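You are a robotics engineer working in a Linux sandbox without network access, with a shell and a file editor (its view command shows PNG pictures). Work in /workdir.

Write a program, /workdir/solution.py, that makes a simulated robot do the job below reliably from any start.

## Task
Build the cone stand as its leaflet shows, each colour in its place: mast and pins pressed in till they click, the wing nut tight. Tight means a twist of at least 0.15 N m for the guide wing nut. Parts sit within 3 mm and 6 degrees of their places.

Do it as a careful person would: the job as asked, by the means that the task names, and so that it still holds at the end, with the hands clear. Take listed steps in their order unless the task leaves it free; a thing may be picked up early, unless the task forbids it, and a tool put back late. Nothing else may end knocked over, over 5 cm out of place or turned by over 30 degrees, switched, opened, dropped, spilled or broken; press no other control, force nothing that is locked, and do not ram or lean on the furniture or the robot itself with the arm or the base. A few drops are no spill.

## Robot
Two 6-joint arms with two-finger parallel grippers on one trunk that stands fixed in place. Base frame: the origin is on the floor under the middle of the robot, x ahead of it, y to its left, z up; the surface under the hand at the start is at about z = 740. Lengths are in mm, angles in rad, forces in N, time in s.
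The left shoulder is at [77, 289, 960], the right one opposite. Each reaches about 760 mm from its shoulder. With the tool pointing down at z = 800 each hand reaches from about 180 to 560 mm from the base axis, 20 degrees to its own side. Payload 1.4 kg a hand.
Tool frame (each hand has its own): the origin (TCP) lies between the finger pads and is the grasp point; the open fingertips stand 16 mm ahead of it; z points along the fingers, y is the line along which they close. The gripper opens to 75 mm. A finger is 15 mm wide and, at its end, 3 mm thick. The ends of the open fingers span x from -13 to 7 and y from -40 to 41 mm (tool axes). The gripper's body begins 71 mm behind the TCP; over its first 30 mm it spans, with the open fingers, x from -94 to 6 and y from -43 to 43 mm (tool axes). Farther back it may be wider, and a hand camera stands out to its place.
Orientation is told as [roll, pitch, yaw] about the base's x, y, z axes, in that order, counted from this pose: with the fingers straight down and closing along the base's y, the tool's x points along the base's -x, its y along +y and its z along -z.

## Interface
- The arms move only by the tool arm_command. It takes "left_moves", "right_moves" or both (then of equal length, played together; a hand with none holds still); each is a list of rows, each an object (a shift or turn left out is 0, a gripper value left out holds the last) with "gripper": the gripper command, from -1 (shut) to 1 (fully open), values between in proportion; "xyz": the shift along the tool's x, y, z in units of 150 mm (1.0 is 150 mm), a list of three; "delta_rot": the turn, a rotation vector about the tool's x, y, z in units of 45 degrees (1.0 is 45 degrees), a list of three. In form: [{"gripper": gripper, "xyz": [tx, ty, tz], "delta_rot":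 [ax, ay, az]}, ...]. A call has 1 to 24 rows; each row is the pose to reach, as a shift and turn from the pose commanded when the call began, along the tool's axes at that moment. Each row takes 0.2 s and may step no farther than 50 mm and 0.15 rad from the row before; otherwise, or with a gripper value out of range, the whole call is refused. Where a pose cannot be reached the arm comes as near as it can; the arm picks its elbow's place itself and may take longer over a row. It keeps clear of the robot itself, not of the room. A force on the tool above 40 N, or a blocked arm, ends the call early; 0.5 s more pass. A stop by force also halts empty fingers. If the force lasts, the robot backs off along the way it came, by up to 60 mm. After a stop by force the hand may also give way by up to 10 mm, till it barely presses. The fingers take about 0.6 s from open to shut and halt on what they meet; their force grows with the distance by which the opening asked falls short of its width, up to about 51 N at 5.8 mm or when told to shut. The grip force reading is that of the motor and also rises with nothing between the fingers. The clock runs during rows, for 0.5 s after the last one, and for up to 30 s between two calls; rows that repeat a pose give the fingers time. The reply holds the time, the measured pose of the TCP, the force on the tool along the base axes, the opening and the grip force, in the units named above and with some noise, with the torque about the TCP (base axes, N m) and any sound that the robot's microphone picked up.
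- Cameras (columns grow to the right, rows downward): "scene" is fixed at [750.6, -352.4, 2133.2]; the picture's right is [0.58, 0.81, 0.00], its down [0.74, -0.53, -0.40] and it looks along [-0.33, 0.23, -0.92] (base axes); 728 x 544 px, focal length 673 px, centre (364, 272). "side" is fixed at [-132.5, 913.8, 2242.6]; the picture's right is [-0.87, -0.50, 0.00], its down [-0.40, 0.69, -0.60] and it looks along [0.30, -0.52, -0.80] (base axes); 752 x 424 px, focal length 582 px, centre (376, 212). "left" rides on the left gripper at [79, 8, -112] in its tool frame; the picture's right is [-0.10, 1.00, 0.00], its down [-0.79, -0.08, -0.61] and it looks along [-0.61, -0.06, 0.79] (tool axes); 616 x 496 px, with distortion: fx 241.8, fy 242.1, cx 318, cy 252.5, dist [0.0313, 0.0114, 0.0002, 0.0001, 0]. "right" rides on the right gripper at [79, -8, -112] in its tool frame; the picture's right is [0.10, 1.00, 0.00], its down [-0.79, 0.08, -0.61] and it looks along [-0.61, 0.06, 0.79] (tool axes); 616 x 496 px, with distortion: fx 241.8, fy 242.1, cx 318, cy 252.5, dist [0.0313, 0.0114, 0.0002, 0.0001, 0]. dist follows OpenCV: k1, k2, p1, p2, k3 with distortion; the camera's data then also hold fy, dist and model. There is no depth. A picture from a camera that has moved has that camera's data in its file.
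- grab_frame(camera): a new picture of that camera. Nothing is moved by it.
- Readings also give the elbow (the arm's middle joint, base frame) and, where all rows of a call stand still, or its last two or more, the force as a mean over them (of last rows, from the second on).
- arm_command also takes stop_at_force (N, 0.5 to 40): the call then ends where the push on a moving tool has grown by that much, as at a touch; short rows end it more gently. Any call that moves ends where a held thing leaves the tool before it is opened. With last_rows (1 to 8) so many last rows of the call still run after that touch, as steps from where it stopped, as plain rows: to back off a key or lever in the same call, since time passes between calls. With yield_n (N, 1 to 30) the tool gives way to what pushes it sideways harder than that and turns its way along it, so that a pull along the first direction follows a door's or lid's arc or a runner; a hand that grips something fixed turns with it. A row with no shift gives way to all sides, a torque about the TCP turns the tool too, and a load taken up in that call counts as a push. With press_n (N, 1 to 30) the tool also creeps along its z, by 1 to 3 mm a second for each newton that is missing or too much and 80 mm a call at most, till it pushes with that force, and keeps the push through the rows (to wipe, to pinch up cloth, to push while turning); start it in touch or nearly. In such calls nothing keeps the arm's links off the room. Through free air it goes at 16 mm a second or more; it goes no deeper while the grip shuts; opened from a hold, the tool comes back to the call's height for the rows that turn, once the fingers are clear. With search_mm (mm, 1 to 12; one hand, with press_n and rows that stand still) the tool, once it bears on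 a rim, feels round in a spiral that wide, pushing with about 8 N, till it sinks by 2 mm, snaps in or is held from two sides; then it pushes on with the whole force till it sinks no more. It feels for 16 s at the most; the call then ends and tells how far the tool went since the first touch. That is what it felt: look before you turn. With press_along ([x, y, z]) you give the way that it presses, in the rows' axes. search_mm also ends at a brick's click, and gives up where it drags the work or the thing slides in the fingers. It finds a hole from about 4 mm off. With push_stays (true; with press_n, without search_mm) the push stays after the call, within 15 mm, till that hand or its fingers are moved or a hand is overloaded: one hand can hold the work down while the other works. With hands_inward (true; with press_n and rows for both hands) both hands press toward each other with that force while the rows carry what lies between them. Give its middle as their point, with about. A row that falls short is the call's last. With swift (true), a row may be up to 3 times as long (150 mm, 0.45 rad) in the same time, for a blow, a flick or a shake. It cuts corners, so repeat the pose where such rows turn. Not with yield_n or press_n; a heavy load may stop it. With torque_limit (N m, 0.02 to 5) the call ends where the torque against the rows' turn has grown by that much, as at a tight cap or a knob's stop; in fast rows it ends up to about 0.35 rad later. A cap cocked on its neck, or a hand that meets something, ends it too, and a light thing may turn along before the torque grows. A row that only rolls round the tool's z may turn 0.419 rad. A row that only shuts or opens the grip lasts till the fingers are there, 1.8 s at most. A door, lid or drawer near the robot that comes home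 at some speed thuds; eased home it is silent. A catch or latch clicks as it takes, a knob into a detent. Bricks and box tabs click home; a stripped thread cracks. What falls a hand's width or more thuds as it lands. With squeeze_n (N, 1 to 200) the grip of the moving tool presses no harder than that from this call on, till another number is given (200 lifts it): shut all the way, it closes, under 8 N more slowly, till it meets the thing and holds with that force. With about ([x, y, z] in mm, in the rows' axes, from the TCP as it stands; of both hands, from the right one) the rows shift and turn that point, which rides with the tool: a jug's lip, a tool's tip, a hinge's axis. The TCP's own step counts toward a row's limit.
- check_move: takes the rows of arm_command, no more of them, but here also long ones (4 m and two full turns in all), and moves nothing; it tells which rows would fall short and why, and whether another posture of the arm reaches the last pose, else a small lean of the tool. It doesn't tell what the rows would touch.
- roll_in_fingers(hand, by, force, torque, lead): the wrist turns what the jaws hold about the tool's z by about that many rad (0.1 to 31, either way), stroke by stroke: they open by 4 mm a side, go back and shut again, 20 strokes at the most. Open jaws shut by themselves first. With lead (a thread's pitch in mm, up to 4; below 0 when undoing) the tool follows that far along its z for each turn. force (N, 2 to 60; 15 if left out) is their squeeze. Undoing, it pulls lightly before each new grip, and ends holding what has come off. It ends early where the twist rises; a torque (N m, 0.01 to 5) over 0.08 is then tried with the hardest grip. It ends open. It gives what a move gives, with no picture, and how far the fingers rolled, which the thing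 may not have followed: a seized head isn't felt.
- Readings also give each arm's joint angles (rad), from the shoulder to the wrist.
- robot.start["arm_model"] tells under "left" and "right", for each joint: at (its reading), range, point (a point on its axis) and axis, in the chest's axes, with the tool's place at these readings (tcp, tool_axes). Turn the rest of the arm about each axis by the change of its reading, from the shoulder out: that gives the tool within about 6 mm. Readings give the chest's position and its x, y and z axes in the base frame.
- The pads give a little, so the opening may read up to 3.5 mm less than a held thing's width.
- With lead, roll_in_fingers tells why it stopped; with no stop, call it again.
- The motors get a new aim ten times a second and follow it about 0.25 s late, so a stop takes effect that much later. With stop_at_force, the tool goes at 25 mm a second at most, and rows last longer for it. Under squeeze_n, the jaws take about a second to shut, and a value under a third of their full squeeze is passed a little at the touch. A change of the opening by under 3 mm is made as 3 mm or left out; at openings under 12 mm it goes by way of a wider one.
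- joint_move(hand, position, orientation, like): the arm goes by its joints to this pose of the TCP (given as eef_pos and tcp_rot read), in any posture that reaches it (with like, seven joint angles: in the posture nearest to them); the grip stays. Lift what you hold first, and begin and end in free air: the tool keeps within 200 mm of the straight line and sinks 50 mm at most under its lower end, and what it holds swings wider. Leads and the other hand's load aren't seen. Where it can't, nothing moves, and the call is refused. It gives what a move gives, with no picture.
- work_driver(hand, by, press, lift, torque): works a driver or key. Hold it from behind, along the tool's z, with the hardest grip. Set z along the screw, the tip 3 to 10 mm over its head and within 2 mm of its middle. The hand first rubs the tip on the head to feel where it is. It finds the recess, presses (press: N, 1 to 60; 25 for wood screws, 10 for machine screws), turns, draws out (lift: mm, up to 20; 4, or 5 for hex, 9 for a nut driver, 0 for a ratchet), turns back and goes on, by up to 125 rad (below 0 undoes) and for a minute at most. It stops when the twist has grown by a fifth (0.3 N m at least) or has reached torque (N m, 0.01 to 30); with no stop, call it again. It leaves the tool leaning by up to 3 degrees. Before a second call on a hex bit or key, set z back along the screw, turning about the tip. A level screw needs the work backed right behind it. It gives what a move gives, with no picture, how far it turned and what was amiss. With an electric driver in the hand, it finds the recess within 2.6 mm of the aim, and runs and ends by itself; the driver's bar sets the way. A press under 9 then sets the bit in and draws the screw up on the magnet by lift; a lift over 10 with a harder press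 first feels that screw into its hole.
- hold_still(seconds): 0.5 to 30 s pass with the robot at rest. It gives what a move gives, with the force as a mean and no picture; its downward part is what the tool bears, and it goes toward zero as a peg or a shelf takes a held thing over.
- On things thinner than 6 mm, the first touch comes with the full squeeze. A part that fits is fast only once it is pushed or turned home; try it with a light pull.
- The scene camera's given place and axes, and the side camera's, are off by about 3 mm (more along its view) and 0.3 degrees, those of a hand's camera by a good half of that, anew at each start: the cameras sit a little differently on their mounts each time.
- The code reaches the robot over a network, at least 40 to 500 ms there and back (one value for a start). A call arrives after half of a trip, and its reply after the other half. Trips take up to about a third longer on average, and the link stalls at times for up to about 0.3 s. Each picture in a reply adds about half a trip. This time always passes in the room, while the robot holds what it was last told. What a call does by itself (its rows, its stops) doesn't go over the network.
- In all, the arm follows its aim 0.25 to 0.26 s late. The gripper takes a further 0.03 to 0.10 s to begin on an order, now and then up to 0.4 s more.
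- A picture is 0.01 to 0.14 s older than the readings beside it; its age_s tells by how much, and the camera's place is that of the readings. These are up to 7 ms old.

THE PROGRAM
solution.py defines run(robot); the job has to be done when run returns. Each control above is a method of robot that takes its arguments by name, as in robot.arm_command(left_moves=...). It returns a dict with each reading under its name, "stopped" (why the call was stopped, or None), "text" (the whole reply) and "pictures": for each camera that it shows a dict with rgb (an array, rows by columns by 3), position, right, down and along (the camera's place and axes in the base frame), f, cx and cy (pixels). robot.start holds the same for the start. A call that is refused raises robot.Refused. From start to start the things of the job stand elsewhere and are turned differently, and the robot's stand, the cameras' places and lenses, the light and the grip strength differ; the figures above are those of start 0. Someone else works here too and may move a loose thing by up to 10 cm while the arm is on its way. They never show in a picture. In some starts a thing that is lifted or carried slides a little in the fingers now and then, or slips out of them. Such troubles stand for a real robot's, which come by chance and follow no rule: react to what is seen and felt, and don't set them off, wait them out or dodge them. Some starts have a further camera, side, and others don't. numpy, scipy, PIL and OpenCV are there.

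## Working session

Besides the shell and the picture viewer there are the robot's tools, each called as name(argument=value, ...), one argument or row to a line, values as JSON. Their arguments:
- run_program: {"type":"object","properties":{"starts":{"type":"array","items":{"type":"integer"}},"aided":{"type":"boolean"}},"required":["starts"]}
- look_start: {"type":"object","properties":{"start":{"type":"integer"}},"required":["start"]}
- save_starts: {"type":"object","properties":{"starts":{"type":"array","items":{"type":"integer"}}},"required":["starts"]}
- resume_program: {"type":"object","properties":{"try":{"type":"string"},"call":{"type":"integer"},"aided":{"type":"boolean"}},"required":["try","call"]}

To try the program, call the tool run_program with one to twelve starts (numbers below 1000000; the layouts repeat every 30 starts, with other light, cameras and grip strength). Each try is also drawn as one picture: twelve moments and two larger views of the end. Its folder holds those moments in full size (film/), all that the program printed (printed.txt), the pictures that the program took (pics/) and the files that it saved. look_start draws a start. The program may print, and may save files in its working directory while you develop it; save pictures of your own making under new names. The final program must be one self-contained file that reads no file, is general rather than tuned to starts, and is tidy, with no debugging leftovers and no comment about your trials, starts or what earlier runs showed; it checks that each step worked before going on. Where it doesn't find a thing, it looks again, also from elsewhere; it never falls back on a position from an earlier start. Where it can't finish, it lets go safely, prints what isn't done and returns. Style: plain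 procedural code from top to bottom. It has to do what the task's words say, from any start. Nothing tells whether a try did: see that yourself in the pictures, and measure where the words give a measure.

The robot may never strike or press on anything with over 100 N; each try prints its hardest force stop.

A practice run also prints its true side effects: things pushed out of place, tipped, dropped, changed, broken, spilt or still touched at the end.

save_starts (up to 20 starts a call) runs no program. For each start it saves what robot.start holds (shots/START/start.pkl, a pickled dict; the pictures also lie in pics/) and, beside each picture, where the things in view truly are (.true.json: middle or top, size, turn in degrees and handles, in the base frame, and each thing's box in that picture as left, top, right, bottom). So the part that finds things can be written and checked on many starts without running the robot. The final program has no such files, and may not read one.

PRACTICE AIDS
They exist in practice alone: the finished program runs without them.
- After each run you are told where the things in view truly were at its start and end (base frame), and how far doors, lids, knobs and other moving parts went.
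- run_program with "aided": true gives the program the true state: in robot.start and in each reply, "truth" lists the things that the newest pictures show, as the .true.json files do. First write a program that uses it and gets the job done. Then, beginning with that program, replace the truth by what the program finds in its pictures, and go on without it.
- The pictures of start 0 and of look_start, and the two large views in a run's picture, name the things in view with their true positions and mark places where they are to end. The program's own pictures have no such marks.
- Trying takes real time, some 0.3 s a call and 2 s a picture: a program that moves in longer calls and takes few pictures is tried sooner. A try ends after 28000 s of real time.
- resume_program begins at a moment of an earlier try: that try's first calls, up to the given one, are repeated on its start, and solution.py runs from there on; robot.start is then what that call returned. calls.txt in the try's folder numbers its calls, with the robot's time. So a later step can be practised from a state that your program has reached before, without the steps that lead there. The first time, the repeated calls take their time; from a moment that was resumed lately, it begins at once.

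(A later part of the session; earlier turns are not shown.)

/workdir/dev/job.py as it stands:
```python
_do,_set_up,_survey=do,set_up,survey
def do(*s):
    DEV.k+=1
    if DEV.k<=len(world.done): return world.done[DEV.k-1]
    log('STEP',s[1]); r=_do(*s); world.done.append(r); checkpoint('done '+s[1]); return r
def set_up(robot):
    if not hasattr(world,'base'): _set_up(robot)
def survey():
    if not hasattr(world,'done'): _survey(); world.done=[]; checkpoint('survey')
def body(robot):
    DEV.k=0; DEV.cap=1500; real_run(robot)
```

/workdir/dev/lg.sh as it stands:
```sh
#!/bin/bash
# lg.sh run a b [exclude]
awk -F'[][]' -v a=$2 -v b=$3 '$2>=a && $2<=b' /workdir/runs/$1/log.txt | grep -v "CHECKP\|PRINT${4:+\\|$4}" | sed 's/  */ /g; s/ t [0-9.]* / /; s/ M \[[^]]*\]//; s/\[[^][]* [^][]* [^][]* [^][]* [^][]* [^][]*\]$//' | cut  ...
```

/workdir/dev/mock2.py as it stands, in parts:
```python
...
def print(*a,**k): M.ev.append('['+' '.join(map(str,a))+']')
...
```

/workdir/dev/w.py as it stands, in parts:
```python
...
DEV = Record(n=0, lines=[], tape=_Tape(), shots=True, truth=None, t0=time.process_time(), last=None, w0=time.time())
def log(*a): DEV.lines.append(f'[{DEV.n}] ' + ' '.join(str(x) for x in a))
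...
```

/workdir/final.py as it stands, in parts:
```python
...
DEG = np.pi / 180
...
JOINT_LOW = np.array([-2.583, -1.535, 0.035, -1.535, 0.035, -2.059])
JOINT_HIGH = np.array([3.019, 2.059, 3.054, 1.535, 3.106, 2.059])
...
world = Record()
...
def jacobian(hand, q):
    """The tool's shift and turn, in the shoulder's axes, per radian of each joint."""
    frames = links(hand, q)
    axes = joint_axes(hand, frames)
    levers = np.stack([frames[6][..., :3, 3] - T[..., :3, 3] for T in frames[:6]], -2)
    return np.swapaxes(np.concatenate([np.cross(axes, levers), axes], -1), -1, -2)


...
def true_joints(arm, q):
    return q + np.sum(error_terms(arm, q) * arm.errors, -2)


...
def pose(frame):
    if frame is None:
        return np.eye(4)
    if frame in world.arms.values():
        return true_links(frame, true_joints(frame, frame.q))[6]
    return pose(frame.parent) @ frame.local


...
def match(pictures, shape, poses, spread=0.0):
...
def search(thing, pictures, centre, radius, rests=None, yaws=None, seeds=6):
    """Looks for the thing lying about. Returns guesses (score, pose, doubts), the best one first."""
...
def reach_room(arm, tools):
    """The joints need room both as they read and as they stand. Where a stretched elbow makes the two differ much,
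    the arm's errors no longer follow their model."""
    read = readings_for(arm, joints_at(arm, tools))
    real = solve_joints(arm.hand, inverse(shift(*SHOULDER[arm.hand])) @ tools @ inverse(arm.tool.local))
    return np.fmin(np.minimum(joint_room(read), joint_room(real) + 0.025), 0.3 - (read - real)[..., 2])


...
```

```bash
cd /workdir; W=170 dev/lg.sh 053_start208 790 808
```

```text
[790] r 11 [571.4, -2.4, 1021.8] F [-7.0, -4.2, -3.7] w 19.1 59.5
[791] fit right guid:0.75/184
[791] in hand [-0.6 -0.1 -0.6] [0.2 0. 0.5] 
[791] rel [-1.74 -1.29 36.75] 
[791] off [-1.13 -1.31 6.75]
[792] r 3 [573.1, 1.3, 1021.4] F [4.9, 4.5, 1.7] w 19.1 58.9
[792] off [1.47 0.91 6.28]
[793] r 3 [573.6, 2.8, 1028.5] F [8.1, 6.2, 3.1] w 19.1 59.3
[793] off [ 2.62 2.11 12.8 ]
[794] r 4 [574.5, 3.2, 1034.0] F [5.7, 4.7, 1.4] w 19.1 58.9
[794] off [ 3.68 2.8 18.43]
[795] r 5 [574.2, 2.8, 1038.8] F [-2.2, -2.3, -2.6] w 19.1 59.0
[796] fit right guid:0.76/185
[796] in hand [-0.6 -0.1 -0.6] [0.2 0. 0.4] 
[796] rel [ 3.04 2.05 53.3 ] 
[796] off [ 3.62 2.06 27.3 ]
[797] r 7 [574.1, 5.4, 1028.8] F [-1.2, -1.3, -1.5] w 19.1 59.2
[797] off [ 3.39 4.45 17.23]
[798] r 5 [574.9, 3.0, 1026.1] F [-2.9, -1.8, -2.9] w 19.1 58.8
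[798] off [ 3.36 3.37 14.53]
[799] r 4 [574.6, 1.2, 1021.7] F [-2.6, -1.1, -0.3] w 19.1 58.4
[799] off [ 2.49 2.08 10.81]
[800] r 4 [576.4, 1.1, 1022.0] F [0.5, 1.3, -0.7] w 19.1 58.7
[801] r 6 [575.5, 3.3, 1022.8] F [5.8, 4.7, 2.1] w 19.1 59.3
[802] r 4 [570.6, 0.2, 1022.3] F [-6.5, -4.8, -3.6] w 19.1 59.4
[802] sink [-1.83 0.39 37.45]
[803] r 3 [573.4, 2.5, 1041.3] F [-6.5, -5.5, -4.6] w 19.1 59.0
[804] fit right guid:0.75/184
[804] in hand [-0.6 -0.2 -0.7] [0.2 0.1 0.4] 
[805] fit right guid:0.76/184
[805] in hand [-0.5 -0.2 -0.7] [0.1 0.1 0.3] 
[806] l 18 [543.0, 169.7, 1066.5] F [-4.6, 0.0, -1.1] w 55.1 0.1
[807] fit left guid:0.83/89
[807] in hand [-0.8 -0.2 -0.6] [0.1 0.2 0.4] 
[807] rel [ 1.97 3.1 56.67] 
[807] off [2.54 3.12 0.01]
[808] r 3 [571.8, 2.4, 1055.3] F [-2.8, -2.9, -0.9] w 19.1 59.3
[808] off [ 1.68 1.93 13.94]
```

```bash
cd /workdir; cat dev/replay.py; cat dev/par.sh; grep -n "def true_joints" -A42 src/a_geometry.py src/c_vision.py | cut -c1-170 | head -90
```

```text
"""replay.py run:from:to[:regex] ... replays the tape from the last checkpoint before 'from' and prints the log between the calls"""
import sys,glob,re; sys.path.insert(0,'/workdir/dev'); import rp
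real_run=run; exec(open('/workdir/dev/job.py').read())
for a in sys.argv[1:]:
    r,n0,n1,*pat=a.split(':'); n0,n1=int(n0),int(n1)
    c=max(f for f in glob.glob(f'/workdir/runs/{r}/ck_*.bin') if int(f[-8:-4])<n0 and re.search(r'^\[%d\] CHECKPOINT (done|survey|trouble)'%int(f[-8:-4]),open(f'/workdir/runs/{r}/log.txt').read(),re.M))
    t=ck(c); t.tape=t.tape[:n1-t.first]; DEV.shots=False; DEV.lines.clear(); checkpoint=lambda *a:None
    try: body(world.robot)
    except Done: pass
    print('==',a)
    for l in DEV.lines:
        m=re.match(r'\[(\d+)\]',l)
        if m and int(m.group(1))>=n0 and re.search(pat[0] if pat else '.',l): print(re.sub(' +',' ',l)[:130])
#!/bin/bash
# par.sh script file... : two at a time
s=$1; shift; export OMP_NUM_THREADS=1; printf '%s\n' "$@" | xargs -P2 -n1 python3 $s 2>&1 | cut -c1-600 | head -${N:-60}
src/c_vision.py:60:def true_joints(arm, q):
src/c_vision.py-61-    return q + np.sum(error_terms(arm, q) * arm.errors, -2)
src/c_vision.py-62-
src/c_vision.py-63-
src/c_vision.py-64-def readings_for(arm, joints):
src/c_vision.py-65-    """What the joints read when they truly stand at these angles."""
src/c_vision.py-66-    q = 2 * joints - true_joints(arm, joints)
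src/c_vision.py-67-    return q + joints - true_joints(arm, q)
src/c_vision.py-68-
src/c_vision.py-69-
src/c_vision.py-70-def true_links(arm, joints):
src/c_vision.py-71-    return links(arm.hand, joints, arm.shoulder.local)
src/c_vision.py-72-
src/c_vision.py-73-
src/c_vision.py-74-def joints_at(arm, T):
src/c_vision.py-75-    """The true joint angles that put the tool at T."""
src/c_vision.py-76-    return solve_joints(arm.hand, inverse(arm.shoulder.local) @ T @ inverse(arm.tool.local))
src/c_vision.py-77-
src/c_vision.py-78-
src/c_vision.py-79-def pose(frame):
src/c_vision.py-80-    if frame is None:
src/c_vision.py-81-        return np.eye(4)
src/c_vision.py-82-    if frame in world.arms.values():
src/c_vision.py-83-        return true_links(frame, true_joints(frame, frame.q))[6]
src/c_vision.py-84-    return pose(frame.parent) @ frame.local
src/c_vision.py-85-
src/c_vision.py-86-
src/c_vision.py-87-def sway(frame):
src/c_vision.py-88-    """How the frame moves, in its own axes, with each unknown of the filter."""
src/c_vision.py-89-    if frame is None:
src/c_vision.py-90-        return np.zeros((6, len(world.cov)))
src/c_vision.py-91-    if frame in world.arms.values():
src/c_vision.py-92-        local = inverse(frame.shoulder.local) @ pose(frame)
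src/c_vision.py-93-        out = carry_over(local) @ sway(frame.shoulder)
src/c_vision.py-94-        J = np.kron(np.eye(2), local[:3, :3].T) @ jacobian(frame.hand, true_joints(frame, frame.q))
src/c_vision.py-95-        out[:, frame.slot] = np.hstack([J * term for term in error_terms(frame, frame.q)])
src/c_vision.py-96-        return out
src/c_vision.py-97-    out = carry_over(frame.local) @ sway(frame.parent)
src/c_vision.py-98-    out[:, frame.slot] += np.eye(6)
src/c_vision.py-99-    return out
src/c_vision.py-100-
src/c_vision.py-101-
src/c_vision.py-102-def correct(change):
```

```bash
cd /workdir; cat src/f_grasp.py
```

```text
# ---------------------------------------------------------------- ways to hold the parts

def grips(points, pitches, ahead, width, spare, yaws=(0,), best=20, cost=0.0, axes=UPRIGHT):
    """Grips on points of the part that lie so far ahead of the TCP. Rows of (tool pose, ahead, width, opening, cost)."""
    return [(shift(*point) @ axes @ tool_pose((0, 0, 0), yaw * DEG, pitch * DEG) @ shift(-0.1 * ahead, 0, -ahead),
             ahead, width, width + 2 * spare, cost + abs(pitch - best) / 100 + 0.03 * i)
            for i, point in enumerate(points) for yaw in yaws for pitch in pitches]


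def spins(count):
    return turn(Z, np.arange(count) * 2 * np.pi / count)


def handling(holds, alike, squeeze, lift=15, entry=0, picks=None, leeway=2.0, slack=0.8, press=0.0, short=0.0, enough=5.0,
             pinch=0.0, stray=np.inf):
    """Alike are the turns that leave the part the same, picks those by which a grip may be turned to pick it up.
    Lift frees the part from its peg, entry is how far it slides into its place, and press the force that it may need there.
    Leeway is how far the grip may be off in height, slack how far the part may be off to the side as it enters.
    The hand can bring it to so far short of its place; from enough over that it finds its way by itself.
    A soft part is held with the fingers open by pinch. One that lands farther aside than stray has slid off its peg."""
    poses, aheads, widths, openings, costs = map(np.array, zip(*holds))
    return Record(poses=poses, aheads=aheads, widths=widths, openings=openings, costs=costs, alike=alike, squeeze=squeeze,
                  lift=lift, entry=entry, picks=alike if picks is None else picks, leeway=leeway, slack=slack, press=press,
                  short=short, enough=enough, pinch=pinch, stray=stray)


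def askew(how):
    """The same grips, tilted sideways about their points."""
    points, holds = shift(z=how.aheads), []
    for roll in (-20, -10, 10, 20):
        holds += zip(how.poses @ points @ turn(X, roll * DEG) @ inverse(points), how.aheads, how.widths + 1, how.openings + 3,
                     how.costs + MAKESHIFT + abs(roll) / 40)
    return handling(holds, how.picks, how.squeeze, how.lift, how.entry)


def nut_grips():
    """By the tips of the wings, or else askew on them or by the faces of the hub."""
    wings, pitches = [(0, 0, 12)], [*range(-90, 161, 10), 95]
    return (grips(wings, pitches, 9, 34.7, 6, yaws=(90,), best=30)
            + grips(wings, pitches, 9, 34.7, 3.5, yaws=(90,), best=30, cost=0.5)
            + grips(wings, range(50, 141, 10), 9, 34.7, 6, yaws=(78, 102), best=30, cost=MAKESHIFT)
            + grips([(0, 0, 4.4)], range(-30, 61, 10), 14, 9.5, 6.5, yaws=(0, 180), cost=MAKESHIFT + 1, axes=LYING))


MAKESHIFT = 2.0  # a grip that costs this much only does for moving a part to a better place
STEEP = range(-30, 66, 5)
ALL_ROUND = [*range(-120, -30, 10), *range(-30, 96, 5), 100, 110, 120]
FLIPPED = shift(z=14) @ UPSIDE_DOWN
SPOOL = handling(grips([(0, 0, 92)], ALL_ROUND, 2, 47, 12), spins(24), squeeze=20, entry=70, slack=1.5, enough=21)
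HANDLING = {
    'mast': handling(grips([(0, 0, z) for z in (85, 100, 115, 135, 150)], [-90, -70, *range(45, 96, 5)], 7, 10, 9, best=60),
                     spins(4), squeeze=200, lift=45, entry=35, press=30,
                     picks=np.vstack([spins(4) @ turn(Z, roll * DEG) for roll in (0, -8, 8, -16, 16)])),
    'collar': handling(grips([(0, 0, 9)], range(0, 101, 5), 10, 26, 8, best=45), spins(4), squeeze=12, entry=45,
                       picks=np.vstack([way @ spins(4) @ turn(Z, off * DEG)
                                        for way in (UPRIGHT, FLIPPED) for off in (0, -14, 14)])),
    'pin': handling(grips([(0, 0, 42), (0, 0, 60)], ALL_ROUND, 3, 5.8, 10), spins(24), squeeze=200, lift=25, entry=12, press=30),
    'dish': handling(grips([(0, 0, 12.5)], STEEP, 11, 17.4, 9), spins(24), squeeze=30, entry=78, enough=23),
    'pad': handling(grips([(0, 0, 3)], STEEP, 8, 55, 6), spins(24), squeeze=30, entry=68,
                    leeway=1.2, slack=1.5, short=7, enough=2, pinch=50.5),
    'holder': handling(grips([(0, 0, 38)], ALL_ROUND, 5, 36.6, 10), spins(24), squeeze=25, entry=62, enough=18),
    'gold': SPOOL, 'blue': SPOOL, 'white': SPOOL,
    'guide': handling(grips([(0, 0, 8)], STEEP, 9, 20, 8, yaws=(0, 180))
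                      + grips([(-32, 0, 5), (-48, 0, 5)], STEEP, 10, 12, 8, yaws=(0, 180), cost=0.6),
                      spins(1), squeeze=200, lift=25, entry=22, enough=6.5),
    'washer': handling([grip for pitch in STEEP for grip in grips([(0, 0, 2 + abs(pitch) / 35)], [pitch], 10.2, 18, 7)],
                       spins(24), squeeze=7, entry=9, leeway=1.0, enough=6.5, stray=2.8),
    'nut': handling(nut_grips(), spins(2), squeeze=30, entry=8),
}
DISH_FLOOR = handling(grips([(-24, 0, 9)], range(30, 56, 5), 16, 0, 0, best=45), spins(24), squeeze=200)
CAUTIONS = 1, 0.5, 0, -0.5
REACH_IN = 40.0
LET_GO = 8.0


def make_seat(kind, parent, local):
    """A place for a part, with the turns that will do there and the moves for which the hand needs room."""
    how = HANDLING[kind]
    return Record(kind=kind, parent=parent, local=local, turn=UPRIGHT, turns=dict.fromkeys(SIDE, how.alike),
                  moves=shift(z=np.array([how.entry / 2, how.entry + 13])))


def seat_pose(seat):
    return pose(seat.parent) @ seat.local


def floor_lift(thing, T, tools, openings):
    """How far the tool must be raised for the fingertips to stay on the floor on which the thing lies at T."""
    underside = apply(T, thing.model.skin)[:, Z].min()
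    lying = underside < floor_under(apply(T, thing.model.middle[None]), *known('rack'))[0] + 3
    tips = apply(tools, np.array([(-3, 0, 16), (6, 0, 16)]))[..., Z].min(-1) - abs(tools[..., Z, Y]) * (openings / 2 + 3.4)
    return lying * np.clip(underside + 0.8 - tips, 0, 10)


def holds_at(arm, thing, T, turns, moves, poses, openings, caution, press=0.0):
    """For each of these grips, the cost of holding the thing at T, turned in the best of these ways, and of moving it on."""
    if not len(turns):
        return Record(costs=np.full(len(poses), np.inf), turns=poses)
    kept = thing.local, thing.parent
    thing.local, thing.parent = T, None
    openings = np.tile(openings, len(turns))
    tools = (T @ turns[:, None] @ poses).reshape(-1, 4, 4)
    lifts = floor_lift(thing, T, tools, openings)
    tools = shift(z=lifts) @ tools
    way = np.stack([tools @ shift(z=-back) for back in np.linspace(0, REACH_IN * min(1 + caution, 1), 3)]
                   + [shift(*T[:3, 3]) @ move @ shift(*-T[:3, 3]) @ tools for move in moves])
    room, slopes = reach_room(arm, way).min(0), abs(tools[:, Z, Y])
    over_a_wing = (thing.kind == 'nut' and caution >= 0) & (lifts > 1) & (slopes * openings > 6.5)
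    gaps = np.where((room > 0.01 + 0.03 * caution) & (slopes < 0.55) & ~over_a_wing, 40.0, -10.0)
    for i, tried in enumerate(way):
        for opening in np.unique(openings):
            left = (gaps > 2 * caution - 2) & (openings == opening)
            if left.any():
                gaps[left] = np.minimum(gaps[left], hand_gaps(arm, tried[left], opening, skip=(thing,) * (i > 2),
                                                              other=False, berth=4 + 4 * caution))
    thing.local, thing.parent = kept
    joints = joints_at(arm, tools)
    bends = press / 1000 * np.linalg.norm(jacobian(arm.hand, joints)[:, Z] / STIFFNESS, axis=1)
    costs = (0.04 / (abs(room) + 0.03) + 1.5 / (np.maximum(gaps, 0) + 2) + 0.2 * abs(joints[:, 5])
             + slopes * (2 + lifts ** 2 / 2) + 6 * np.maximum(bends - 0.42, 0) - 0.3 * np.minimum(gaps, 0)
             + world.variety * world.random.random(len(tools)))
    costs = np.where(gaps > 2 * caution - 2, costs, np.inf).reshape(len(turns), -1)
    return Record(costs=costs.min(0), turns=turns[costs.argmin(0)])


def lift_for(thing):
    return HANDLING[thing.kind].lift + thing.caught * HANDLING[thing.kind].entry


def pick_holds(thing, T, caution, laying=False):
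    how = HANDLING[thing.kind]
    turns = how.alike if laying else how.picks
    return {hand: holds_at(arm, thing, T, turns, [shift(z=lift_for(thing))], how.poses, how.openings, caution)
            for hand, arm in world.arms.items()}


def seat_holds(thing, seat, caution):
    how, caution = HANDLING[thing.kind], max(caution, 0)
    holds = {}
    for hand, arm in world.arms.items():
        holds[hand] = holds_at(arm, thing, seat_pose(seat), seat.turns[hand], seat.moves,
                               how.poses, how.widths + LET_GO, caution, how.press)
        holds[hand].costs[how.costs >= MAKESHIFT] = np.inf
    return holds


def present_hold(arm, T, turns, moves, caution):
    """The cost of bringing the load to T as it truly sits in the fingers, and the turn that suits best, or None."""
    holds = holds_at(arm, arm.load, T, turns, moves, inverse(arm.load.local)[None], [arm.width + LET_GO], caution)
    return Record(cost=holds.costs[0], turn=holds.turns[0]) if np.isfinite(holds.costs[0]) else None


def best_hold(thing, here, there, how=None):
    """The cheapest hand and grip that will do at both places, or None."""
    how = how or HANDLING[thing.kind]
    choices = [(here[hand].costs + there[hand].costs + how.costs, hand) for hand in SIDE]
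    costs, hand = min(choices, key=lambda choice: choice[0].min())
    i = costs.argmin()
    if np.isfinite(costs[i]):
        return Record(cost=costs[i], thing=thing, arm=world.arms[hand], how=how, grip=i, pick=here[hand].turns[i])
    return None


def hold_in_place(thing, how):
    """The best hold on a thing that is not to be lifted."""
    for caution in CAUTIONS:
        holds = {hand: holds_at(arm, thing, pose(thing), how.picks, [shift(z=5)], how.poses, how.openings, caution)
                 for hand, arm in world.arms.items()}
        hold = best_hold(thing, holds, holds, how)
        if hold:
            return hold
    raise Trouble(f'no hand gets to the {thing.kind}')


def free_spots(thing):
    """Spots where the thing could be put down, those with the most room for a hand first. The mast can lie on the bare base."""
    reach = min(thing.model.radius, 45)
    x, y = np.meshgrid(np.arange(230, 620, 15), np.arange(-480, 481, 15))
    spots = np.c_[x.ravel(), y.ravel(), np.full(x.size, TABLE + 6)]
    around = spots + (1.5 * reach + 10) * round_about(8)[:, None]
    floors = floor_under(around)
    spots[:, Z] = floors[0] + 6
    spots = spots[on_table(around).all(0) & (np.ptp(floors, axis=0) == 0) & (floors[0] < TABLE + 10)]
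    others = [other for other in known() if other.kind != 'table' and other is not thing]
    skins = np.vstack([apply(pose(other), other.model.skin) for other in others])
    low, high = (cKDTree(skins[skins[:, Z] > TABLE + z]).query(spots + (0, 0, 1.5 * z))[0] for z in (10, 60))
    from_shoulder = np.hypot(spots[:, X] - 60, abs(spots[:, Y]) - 300)
    handy = 2 * np.minimum(low - reach, 45) + 0.5 * np.minimum(high, 200) - 0.2 * abs(from_shoulder - 320)
    chosen = list(apply(pose(world.base), np.array([(-10, 0, 26)]))) if thing.kind == 'mast' else []
    for spot in spots[np.argsort(-handy)]:
        if len(chosen) < 12 and all(np.linalg.norm(spot - other) > 70 for other in chosen):
            chosen.append(spot)
    return chosen


def resting_poses(thing, spot):
    """The ways to lay the thing on that spot. Each comes with the poses in which it may come to rest."""
    shape = thing.model
    for rests in shape.layings:
        for yaw in np.arange(0, 360 // (shape.repeats or 360) if rests[0] is UPRIGHT else 360, 30) * DEG:
            poses = [laid_down(thing, shift(*spot) @ turn(Z, yaw) @ rest @ shift(*-shape.middle)) for rest in rests]
            skin = apply(poses[0], shape.skin)
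            if ball_gaps(None, skin[None] + (0, 0, 14), 0.0, (thing,), other=False)[0] > 11 and on_table(skin).all():
                yield poses


def plan_stop(thing, first_leg, seat, caution):
    """A place on the table from which the thing can be taken to its seat, in one leg or else in two.
    first_leg tells the hold by which it gets to a place. Returns that hold and the place, or None."""
    there = seat_holds(thing, seat, caution)
    if not any(np.isfinite(holds.costs).any() for holds in there.values()):
        return None
    stops, plans, how = [], [], HANDLING[thing.kind]
    for count, spot in enumerate(free_spots(thing)):
        for poses in resting_poses(thing, spot):
            holds = [pick_holds(thing, T, caution) for T in poses]
            lays = holds[0] if how.picks is how.alike else pick_holds(thing, poses[0], caution, laying=True)
            first, lasts = first_leg(poses[0], lays), [best_hold(thing, here, there) for here in holds]
            last = sum(last.cost if last else 20 + 100 * (caution > 0) for last in lasts) / len(lasts)
            stops.append(Record(pose=poses[0], holds=holds[0], lays=lays, first=first, last=last))
            if first and lasts[0] and last < 20:
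                plans.append((first.cost + last, first, poses[0]))
        if plans and count >= 2 and min(plan[0] for plan in plans) < 10:
            break
    if not plans:
        plans = [(stop.first.cost + onward.last, stop.first, stop.pose) for stop in stops if stop.first
                 for onward in stops if onward.last < 20 and best_hold(thing, stop.holds, onward.lays)]
    return min(plans, key=lambda plan: plan[0])[1:] if plans else None


def plan_pick(things, seat):
    """The hold that takes one of the things to the seat or, if none does that, to a place from which one does.
    Less room is put up with only where there is no other way. With no way at all, None."""
    for caution in CAUTIONS:
        there = seat_holds(things[0], seat, caution)
        heres = [pick_holds(thing, pose(thing), caution) for thing in things]
        direct = [hold for hold in (best_hold(thing, here, there) for thing, here in zip(things, heres)) if hold]
        if direct:
            return min(direct, key=lambda hold: hold.cost)
        cheapest = [min(holds.costs.min() for holds in here.values()) for here in heres]
        thing, here = things[np.argmin(cheapest)], heres[np.argmin(cheapest)]
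        if caution < 1 and np.isfinite(min(cheapest)):
            plan = plan_stop(thing, lambda _, holds: best_hold(thing, here, holds), seat, caution)
            if plan:
                return plan[0]
    return None
```

```bash
cd /workdir; cat > /tmp/rd.py <<'EOF'
import sys,glob,re; sys.path.insert(0,'/workdir/dev'); import rp
real_run=run; exec(open('/workdir/dev/job.py').read())
_play=play
def play(arm,*a,**k):
    r=_play(arm,*a,**k)
    J=jacobian(arm.hand,arm.q)
    log('DROOP q3 %.3f true %.3f room %.3f'%(arm.q[2],true_joints(arm,arm.q)[2],reach_room(arm,pose(arm.tool)[None])[0]),'lead',np.round(arm.lead/DEG,1),np.round((J@arm.lead)[:3],0),'dr',np.round(arm.droop/DEG,1),np.round((J@arm.droop)[:3],0))
    return r
for a in sys.argv[1:]:
    r,n0,n1,*pat=a.split(':'); n0,n1=int(n0),int(n1)
    c=max(f for f in glob.glob(f'/workdir/runs/{r}/ck_*.bin') if int(f[-8:-4])<n0 and re.search(r'^\[%d\] CHECKPOINT (done|survey|trouble)'%int(f[-8:-4]),open(f'/workdir/runs/{r}/log.txt').read(),re.M))
    t=ck(c); t.tape=t.tape[:n1-t.first]; DEV.shots=False; DEV.lines.clear(); checkpoint=lambda *a:None
    try: body(world.robot)
    except Done: pass
    print('==',a, JOINT_LOW, JOINT_HIGH)
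    for l in DEV.lines:
        m=re.match(r'\[(\d+)\]',l)
        if m and int(m.group(1))>=n0 and re.search(pat[0] if pat else '.',l): print(re.sub(' +',' ',l)[:190])
EOF
time dev/par.sh /tmp/rd.py 053_start208:786:825:DROOP; grep -n "def joint_room" -A6 src/*.py
```

```text
tape ends/diverges at 826 grab_frame
== 053_start208:786:825:DROOP [-2.58 -1.53  0.04 -1.53  0.04 -2.06] [3.02 2.06 3.05 1.53 3.11 2.06]
[787] DROOP q3 2.153 true 2.157 room 0.294 lead [-0.2 -0.6 -0.6 0.4 -0.3 -0.1] [4. 3. 6.] dr [-0. -0.2 -0.6 0.7 -0. -0. ] [1. 1. 3.]
[790] DROOP q3 0.623 true 0.626 room 0.109 lead [-0.2 1. -0.5 -0.5 -0.3 -0.3] [ 4. 1. -5.] dr [0. 0. 0. 0. 0. 0.] [0. 0. 0.]
[792] DROOP q3 0.620 true 0.623 room 0.108 lead [ 0.1 -1.4 4.2 -2.3 0.2 -0.3] [-2. -1. -7.] dr [-0. -1.2 0.7 -0.9 0.1 -0.1] [ 0. -0. 10.]
[793] DROOP q3 0.629 true 0.632 room 0.112 lead [ 0.2 -1.3 4.4 -2.3 0.4 -0.3] [ -2. -1. -10.] dr [-0. -1.8 0.7 -0.9 0. -0.2] [-0. -1. 15.]
[794] DROOP q3 0.643 true 0.646 room 0.117 lead [ 0.2 -1. 3.5 -1.2 0.3 -0.3] [ -4. -2. -11.] dr [-0. -1.8 0.7 -0.9 0. -0.2] [-0. -1. 15.]
[795] DROOP q3 0.638 true 0.641 room 0.115 lead [ 0.2 -0.8 3.9 -1.3 0.2 -0.2] [ -3. -1. -14.] dr [-0. -1.6 0.7 -0.9 -0. -0. ] [-0. -1. 14.]
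[797] DROOP q3 0.688 true 0.691 room 0.135 lead [ 0.2 -0.8 2.8 -0.6 -0.1 0.2] [ -5. -0. -10.] dr [-0.1 -1.5 0.7 -0.9 0.1 -0.2] [ 0. -1. 13.]
[798] DROOP q3 0.706 true 0.709 room 0.142 lead [-0.1 -0.2 1.8 -0.3 0.2 -0.3] [-1. -4. -9.] dr [-0.1 -1.2 0.7 -0.6 0.1 -0.2] [ 0. -2. 9.]
[799] DROOP q3 0.685 true 0.688 room 0.134 lead [-0.3 0.7 3. -0.2 0.2 -0.2] [ -2. -6. -27.] dr [-0.1 -1.5 0.7 -0.9 0.1 -0.1] [ 1. -1. 12.]
[800] DROOP q3 0.684 true 0.688 room 0.134 lead [-0.2 -0.9 3. -1. 0.3 0.3] [-2. -5. -8.] dr [-0. -1.8 0.7 -0.9 0.1 0.1] [ 0. -1. 15.]
[801] DROOP q3 0.738 true 0.741 room 0.155 lead [ 0.1 -0.6 2.7 -0.5 0.4 0.3] [ -4. -3. -10.] dr [-0. -1.8 0.7 -0.9 0.1 0.1] [-0. -1. 15.]
[803] DROOP q3 0.610 true 0.613 room 0.103 lead [ 0. 0.3 3.1 -0.6 -0.3 -0. ] [ -3. -1. -22.] dr [-0. -1.8 0.7 -0.9 0.1 0.1] [-0. -1. 15.]
[806] DROOP q3 0.723 true 0.729 room 0.149 lead [ 0.3 0.7 -0.2 0.4 -0.4 -0.3] [-0. -3. -4.] dr [0. 0. 0. 0. 0. 0.] [0. 0. 0.]
[808] DROOP q3 0.343 true 0.347 room -0.975 lead [ 0.2 0.3 3.2 -0.5 0.3 -0.3] [ -2. 0. -21.] dr [-0.1 -1.8 0.7 -0.9 -0. -0. ] [ 0. -2. 16.]
[809] DROOP q3 0.258 true 0.261 room -0.975 lead [-0.1 -2.2 8.8 -3. -0.3 -0.3] [ -0. -1. -25.] dr [-0.1 -1.8 0.7 -0.9 0.1 -0. ] [-1. -1. 16.]
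[810] DROOP q3 0.276 true 0.279 room -0.975 lead [-0. -0. 0. -0. -0. -0.] [0. 0. 0.] dr [-0. -0. 0. -0. 0. -0.] [0. 0. 0.]
[811] DROOP q3 0.809 true 0.812 room 0.183 lead [ 0. 1.1 -0.1 0.2 0.3 0. ] [ 1. -0. -11.] dr [-0. -0. 0. -0. 0. -0.] [0. 0. 0.]
[812] DROOP q3 0.741 true 0.744 room 0.156 lead [ 0.1 2.9 -2.7 2.5 0.4 0.4] [ 0. 1. -17.] dr [-0. -0. 0. -0. 0. -0.] [0. 0. 0.]
[814] DROOP q3 0.811 true 0.815 room 0.185 lead [0.1 1. 0.3 0.1 0.8 0.4] [ 0. -1. -11.] dr [-0. -0. 0. -0. 0. -0.] [0. 0. 0.]
[815] DROOP q3 0.821 true 0.824 room 0.188 lead [ 0.2 1.4 -0.2 0.9 0.6 0.5] [ -2. 0. -14.] dr [-0. -0. 0. -0. 0. -0.] [0. 0. 0.]
[817] DROOP q3 0.881 true 0.884 room 0.212 lead [ 0.2 0.3 1.2 -0.6 0.3 0.5] [-2. 1. -9.] dr [-0. -0. 0. -0. 0. -0.] [0. 0. 0.]
[819] DROOP q3 0.939 true 0.942 room 0.236 lead [ 0.3 1.3 -0.3 0.4 0.3 0.7] [ -1. 2. -12.] dr [-0. -0. 0. -0. 0. -0.] [0. 0. 0.]
[820] DROOP q3 0.944 true 0.947 room 0.238 lead [ 0.4 1.6 -1.1 1.2 0.4 0.7] [ -2. 3. -11.] dr [-0. -0. 0. -0. 0. -0.] [0. 0. 0.]
[822] DROOP q3 1.748 true 1.754 room 0.296 lead [ 0.1 -0.1 0.3 -0.4 0.6 0.5] [ 0. 1. -0.] dr [0. 0. 0. 0. 0. 0.] [0. 0. 0.]
[825] DROOP q3 1.125 true 1.128 room 0.280 lead [ 0.4 0.3 -0.2 1.6 0.4 0.5] [-4. -0. -5.] dr [ 0.2 0.8 -0.7 0.9 0.3 0.5] [-1. 1. -5.]
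src/a_geometry.py:133:def joint_room(q):
src/a_geometry.py-134-    """How far the joints stay from their limits and the arm from being stretched out."""
src/a_geometry.py-135-    room = np.minimum(np.minimum(q - JOINT_LOW, JOINT_HIGH - q).min(-1), 0.4 * (q[..., 2] - 0.35))
src/a_geometry.py-136-    return np.nan_to_num(room, nan=-1.0)
src/a_geometry.py-137-
src/a_geometry.py-138-
src/a_geometry.py-139-def joint_axes(hand, frames):
real	0m2.418s
user	0m2.237s
sys	0m0.170s
```

```bash
cd /workdir; grep -h "CONFIRM guide" runs/05[0-3]*/log.txt runs/04[5-9]*/log.txt | sed 's/  */ /g' | cut -c1-90; echo; grep -h "CONFIRM" runs/053*/log.txt | sed 's/  */ /g' | awk '{split($4,a,"/"); if (a[1]<0.66) print}' | cut -c1-90
```

```text
[798] CONFIRM guide 0.82/363 0.47 [0.2 0.2 0.8] [ 0.1 -4.7 -2. ] [0.41 0.25 0.5 0.16 0.25 
[914] CONFIRM guide 0.72/334 0.55 [-0.1 0.3 0.3] [ 0. -4.6 0.7] [0.53 0.28 0.52 0.15 0.26 
[848] CONFIRM guide 0.79/336 0.19 [-0.4 -0.1 -0.1] [-1. -4.7 0.4] [0.51 0.28 0.54 0.15 0.2
[865] CONFIRM guide 0.81/333 0.72 [-0.2 0.2 0.4] [-0.1 -4.5 -1.6] [0.52 0.28 0.52 0.15 0.2
[857] CONFIRM guide 0.82/367 0.68 [0.1 0.4 0.1] [-0.8 -5. -1.2] [0.42 0.26 0.54 0.18 0.27 
[750] CONFIRM guide 0.81/360 0.48 [ 0.1 -0.4 1.5] [ 0.2 -5.1 1. ] [0.44 0.26 0.5 0.17 0.27
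[663] CONFIRM guide 0.60/348 0.52 [-0.7 0.2 0.5] [-1.1 -3.5 0.9] [0.5 0.28 0.55 0.17 0.26 
[690] CONFIRM guide 0.83/317 0.27 [-0.5 0.3 -0.1] [-0.1 -4.3 -2.8] [0.54 0.28 0.51 0.14 0.
[811] CONFIRM guide 0.83/365 0.19 [-0.3 0.1 0.1] [-0.1 -4.5 -0.7] [0.4 0.25 0.5 0.16 0.25 
[732] CONFIRM guide 0.77/336 0.56 [ 0. -0.2 0.6] [ 0.1 -4.5 -2.8] [0.5 0.27 0.45 0.14 0.25
[1119] CONFIRM guide 0.83/372 -0.21 [ 0.1 -0.3 0.1] [ 0.2 -4.5 -0.7] [0.37 0.24 0.55 0.19 
[838] CONFIRM guide 0.76/336 0.37 [-0.2 -0.1 0.1] [ 0.1 -4.7 1.2] [0.51 0.28 0.53 0.14 0.2
[778] CONFIRM guide 0.85/347 0.37 [ 0.2 -0.2 0.3] [ 0. -4.2 -2. ] [0.52 0.28 0.55 0.18 0.2
[827] CONFIRM guide 0.70/328 0.39 [0.1 0.4 0. ] [ 3. -4.5 0.6] [0.53 0.27 0.52 0.13 0.25 0
[721] CONFIRM guide 0.79/308 0.49 [-0.1 0.3 1. ] [ 1.9 -4.6 -1.4] [0.56 0.29 0.53 0.14 0.2
[795] CONFIRM guide 0.84/367 0.29 [ 0. 0.1 -0.4] [ 0.1 -4.6 -2.9] [0.41 0.26 0.53 0.19 0.2
[793] CONFIRM guide 0.81/355 0.50 [0.2 0.1 1. ] [ 0.3 -4.9 -0.7] [0.45 0.26 0.5 0.17 0.27 
[784] CONFIRM guide 0.83/349 0.42 [ 0.1 0.2 -0.2] [-0.2 -4.5 -2. ] [0.48 0.28 0.46 0.16 0.
[914] CONFIRM guide 0.88/335 0.64 [-0.1 0.5 0.1] [-0. -4.8 -2. ] [0.47 0.31 0.78 0.3 0.39 
[826] CONFIRM guide 0.54/281 0.44 [-0.7 1.4 0.8] [ 0.5 -3.9 -2.9] [0.52 0.34 0.49 0.23 0.3
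[765] CONFIRM guide 0.84/376 0.50 [-0.1 0.6 -0.6] [ 0. -4.4 0.8] [0.35 0.24 0.62 0.22 0.29
[679] CONFIRM guide 0.77/357 0.62 [-0.1 0.3 0.3] [ 0.7 -4.9 -1.5] [0.37 0.26 0.63 0.23 0.3
[975] CONFIRM guide 0.74/371 0.55 [1. 0.3 1. ] [ 0.7 -4.8 -1.4] [0.43 0.29 0.54 0.21 0.27 
[798] CONFIRM guide 0.69/354 0.57 [-0.3 0.3 0.3] [ 0.2 -4.8 0.7] [0.48 0.27 0.55 0.16 0.26
[722] CONFIRM guide 0.69/326 0.52 [ 0.2 -0.3 0.3] [ 0.1 -4.4 -0.1] [0.53 0.28 0.53 0.15 0.
[800] CONFIRM guide 0.69/348 0.50 [ 0.3 -0.1 0.5] [-0.1 -4.5 0.6] [0.48 0.27 0.48 0.15 0.2
[739] CONFIRM guide 0.76/360 0.40 [0.1 0.5 0.6] [-0. -4.7 -1. ] [0.43 0.26 0.5 0.17 0.26 0
[706] CONFIRM guide 0.77/369 0.41 [0.1 0.3 0.6] [ 0.2 -4.7 -1. ] [0.4 0.25 0.55 0.19 0.27 
[778] CONFIRM guide 0.74/316 0.09 [ 0.7 0.6 -0.1] [-0.4 -4.3 0. ] [0.56 0.28 0.54 0.13 0.2
[710] CONFIRM guide 0.77/360 0.08 [0.3 0.5 1. ] [-0.4 -4.8 1.2] [0.41 0.25 0.48 0.16 0.25 
[788] CONFIRM guide 0.73/350 0.49 [0.3 0.5 0.5] [ 0.2 -4.6 -0.1] [0.46 0.27 0.48 0.16 0.26
[699] CONFIRM guide 0.73/323 0.27 [ 0.2 -0. 0.4] [ 0. -4.6 -2.7] [0.52 0.28 0.51 0.15 0.25
[658] CONFIRM guide 0.74/358 0.41 [0.2 0.2 0.3] [ 0. -4.3 -2.1] [0.44 0.26 0.49 0.17 0.26 
[805] CONFIRM guide 0.72/361 0.49 [0.4 0.3 0.4] [-0. -4.8 0. ] [0.42 0.26 0.5 0.17 0.26 0.
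[926] CONFIRM guide 0.70/342 0.62 [0.5 0.1 0.3] [ 0.8 -4.6 0.5] [0.49 0.26 0.45 0.15 0.27 
[856] CONFIRM guide 0.76/338 0.59 [ 0.1 0.3 -0. ] [-0.1 -4.7 -1.2] [0.51 0.28 0.47 0.15 0.
[743] CONFIRM guide 0.74/341 0.43 [0.4 0.2 0.2] [-0.1 -4.5 -2. ] [0.5 0.28 0.53 0.15 0.25 
[1017] CONFIRM guide 0.76/365 0.45 [0.1 0.4 0.6] [ 0.1 -4.9 -1.3] [0.44 0.27 0.51 0.18 0.2
[731] CONFIRM guide 0.74/368 0.27 [-0.1 -0.1 0.4] [-0. -4.7 -1.3] [0.39 0.24 0.53 0.18 0.2
[902] CONFIRM guide 0.72/336 0.59 [ 0.1 -0. 0.4] [-0.1 -4.6 -2.3] [0.51 0.27 0.44 0.14 0.2
[851] CONFIRM guide 0.74/368 0.58 [ 0.5 -0.3 0.8] [ 0.1 -4.5 -2.2] [0.43 0.27 0.52 0.19 0.
[669] CONFIRM guide 0.74/360 0.21 [0.4 0. 0.7] [-0.6 -4.6 -1.4] [0.42 0.26 0.51 0.17 0.26 

[347] CONFIRM pad 0.61/60 -0.02 [-0. 0.4 2.5] [-3.1 5.3 -0.8] [0.62 0.51 0.48 0.8 1.05 1.7
[405] CONFIRM pad 0.57/85 0.16 [ 0.1 0.5 -1.2] [ 0.6 -2. -0.1] [0.64 0.32 0.31 0.66 0.96 1
[370] CONFIRM pad 0.61/82 0.37 [ 0.2 0. -1.7] [-0.8 -2.4 -1. ] [0.65 0.31 0.33 0.68 0.98 1
[417] CONFIRM pad 0.60/86 0.51 [-0.2 0.2 -1.8] [ 2.7 -2.4 0.4] [0.49 0.51 0.32 0.84 0.82 1
[452] CONFIRM pad 0.61/86 0.53 [-0.6 -0. -1.8] [ 2.6 -2.3 -0. ] [0.43 0.45 0.32 0.8 0.78 1
[456] CONFIRM pad 0.60/86 0.49 [-0.1 -0.4 -1.8] [ 1.7 -2.5 -0. ] [0.5 0.37 0.31 0.72 0.86 
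[476] CONFIRM pad 0.20/101 -0.95 [ 0. -0. 0.] [0. 0. 0.] [0.6 0.6 4. 1.5 1.5 1.5]
[478] CONFIRM pad 0.22/101 -0.95 [0. 0. 0.] [0. 0. 0.] [0.6 0.6 4. 1.5 1.5 1.5]
[480] CONFIRM pad 0.59/20 -0.94 [ 0. 0.4 -8.2] [0.6 0.2 0.4] [0.68 0.64 0.88 1.19 1.55 1.7
[538] CONFIRM pad 0.63/42 0.11 [-0.7 0.1 -2.5] [-0.8 5.4 -0.8] [0.54 0.58 0.53 1.03 0.96 1
[424] CONFIRM pad 0.58/82 0.18 [ 0.3 1. -1.2] [-1.1 -0.9 0.4] [0.58 0.43 0.32 0.75 0.91 1.
[456] CONFIRM pad 0.61/84 0.33 [-0.5 0.4 -1.8] [ 1.5 -2.8 -0.6] [0.58 0.42 0.32 0.76 0.91 
[484] CONFIRM pad 0.65/83 0.49 [-0.2 -0.3 -2. ] [ 1.5 -2.4 -0. ] [0.51 0.37 0.3 0.73 0.86 
[451] CONFIRM pad 0.57/51 -0.01 [-0.7 0.5 -1.9] [ 0.8 6.8 -0.4] [0.61 0.51 0.52 0.85 1.11 
[468] CONFIRM pad 0.39/100 -0.95 [0.2 0.1 4.6] [-1.9 4.9 -0.1] [0.56 0.34 0.69 0.93 0.9 1.
[470] CONFIRM pad 0.13/128 -0.95 [ 0.2 -0.4 2.2] [-0.5 -0.1 0.4] [0.7 0.7 4.66 1.75 1.75 1
[472] CONFIRM pad 0.40/92 -0.95 [ 0. -0.2 0.5] [-0.1 2. -0. ] [0.59 0.32 0.52 0.93 1. 1.5 
[505] CONFIRM pad 0.60/84 0.33 [-0.1 0.1 -1.5] [ 1.2 -1.9 0.8] [0.59 0.42 0.32 0.75 0.92 1
[397] CONFIRM pad 0.59/83 0.24 [-0. -0.5 -1. ] [ 0.7 -1.5 -0.5] [0.64 0.33 0.3 0.66 0.95 1
[629] CONFIRM pad 0.61/82 0.34 [ 0.1 -0. -1.1] [-0.2 -1. -0.5] [0.66 0.29 0.3 0.62 0.98 1.
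[480] CONFIRM pad 0.63/87 0.34 [-0.6 0.6 -1.6] [ 1.5 -3.2 0.1] [0.58 0.41 0.34 0.75 0.91 1
[508] CONFIRM pad 0.63/84 0.39 [-0.4 0.1 -1.2] [ 1.3 -2.2 0.2] [0.58 0.41 0.31 0.74 0.91 1
[538] CONFIRM pad 0.60/48 0.07 [0.1 0.1 1.3] [-2.8 4.9 -0.7] [0.61 0.48 0.5 0.86 1.04 1.75
[826] CONFIRM guide 0.54/281 0.44 [-0.7 1.4 0.8] [ 0.5 -3.9 -2.9] [0.52 0.34 0.49 0.23 0.3
[1041] CONFIRM washer 0.52/46 -0.95 [-0.1 0.1 6.6] [-0.9 0.2 0.7] [0.46 0.62 0.39 1.47 1.4
[364] CONFIRM pad 0.59/83 0.26 [-0.4 0.5 -1.2] [ 0.5 -1.8 -0.6] [0.64 0.32 0.3 0.66 0.95 1
[370] CONFIRM pad 0.62/83 0.52 [-0.6 -0.4 -1.5] [-2.2 -2. 0. ] [0.44 0.46 0.31 0.81 0.79 1
[529] CONFIRM holder 0.65/74 0.94 [ 0.1 -0.2 8.2] [ 0. 0.4 -0.1] [0.54 0.49 1.83 0.72 0.75
[394] CONFIRM pad 0.65/81 0.23 [-0.5 0.1 -1.4] [ 0.9 -1.4 -1.2] [0.58 0.43 0.31 0.75 0.9 1
[426] CONFIRM pad 0.63/42 0.00 [0.6 0.1 3.8] [-4.8 4.9 -1.3] [0.62 0.5 0.55 0.96 1.1 1.75]
```

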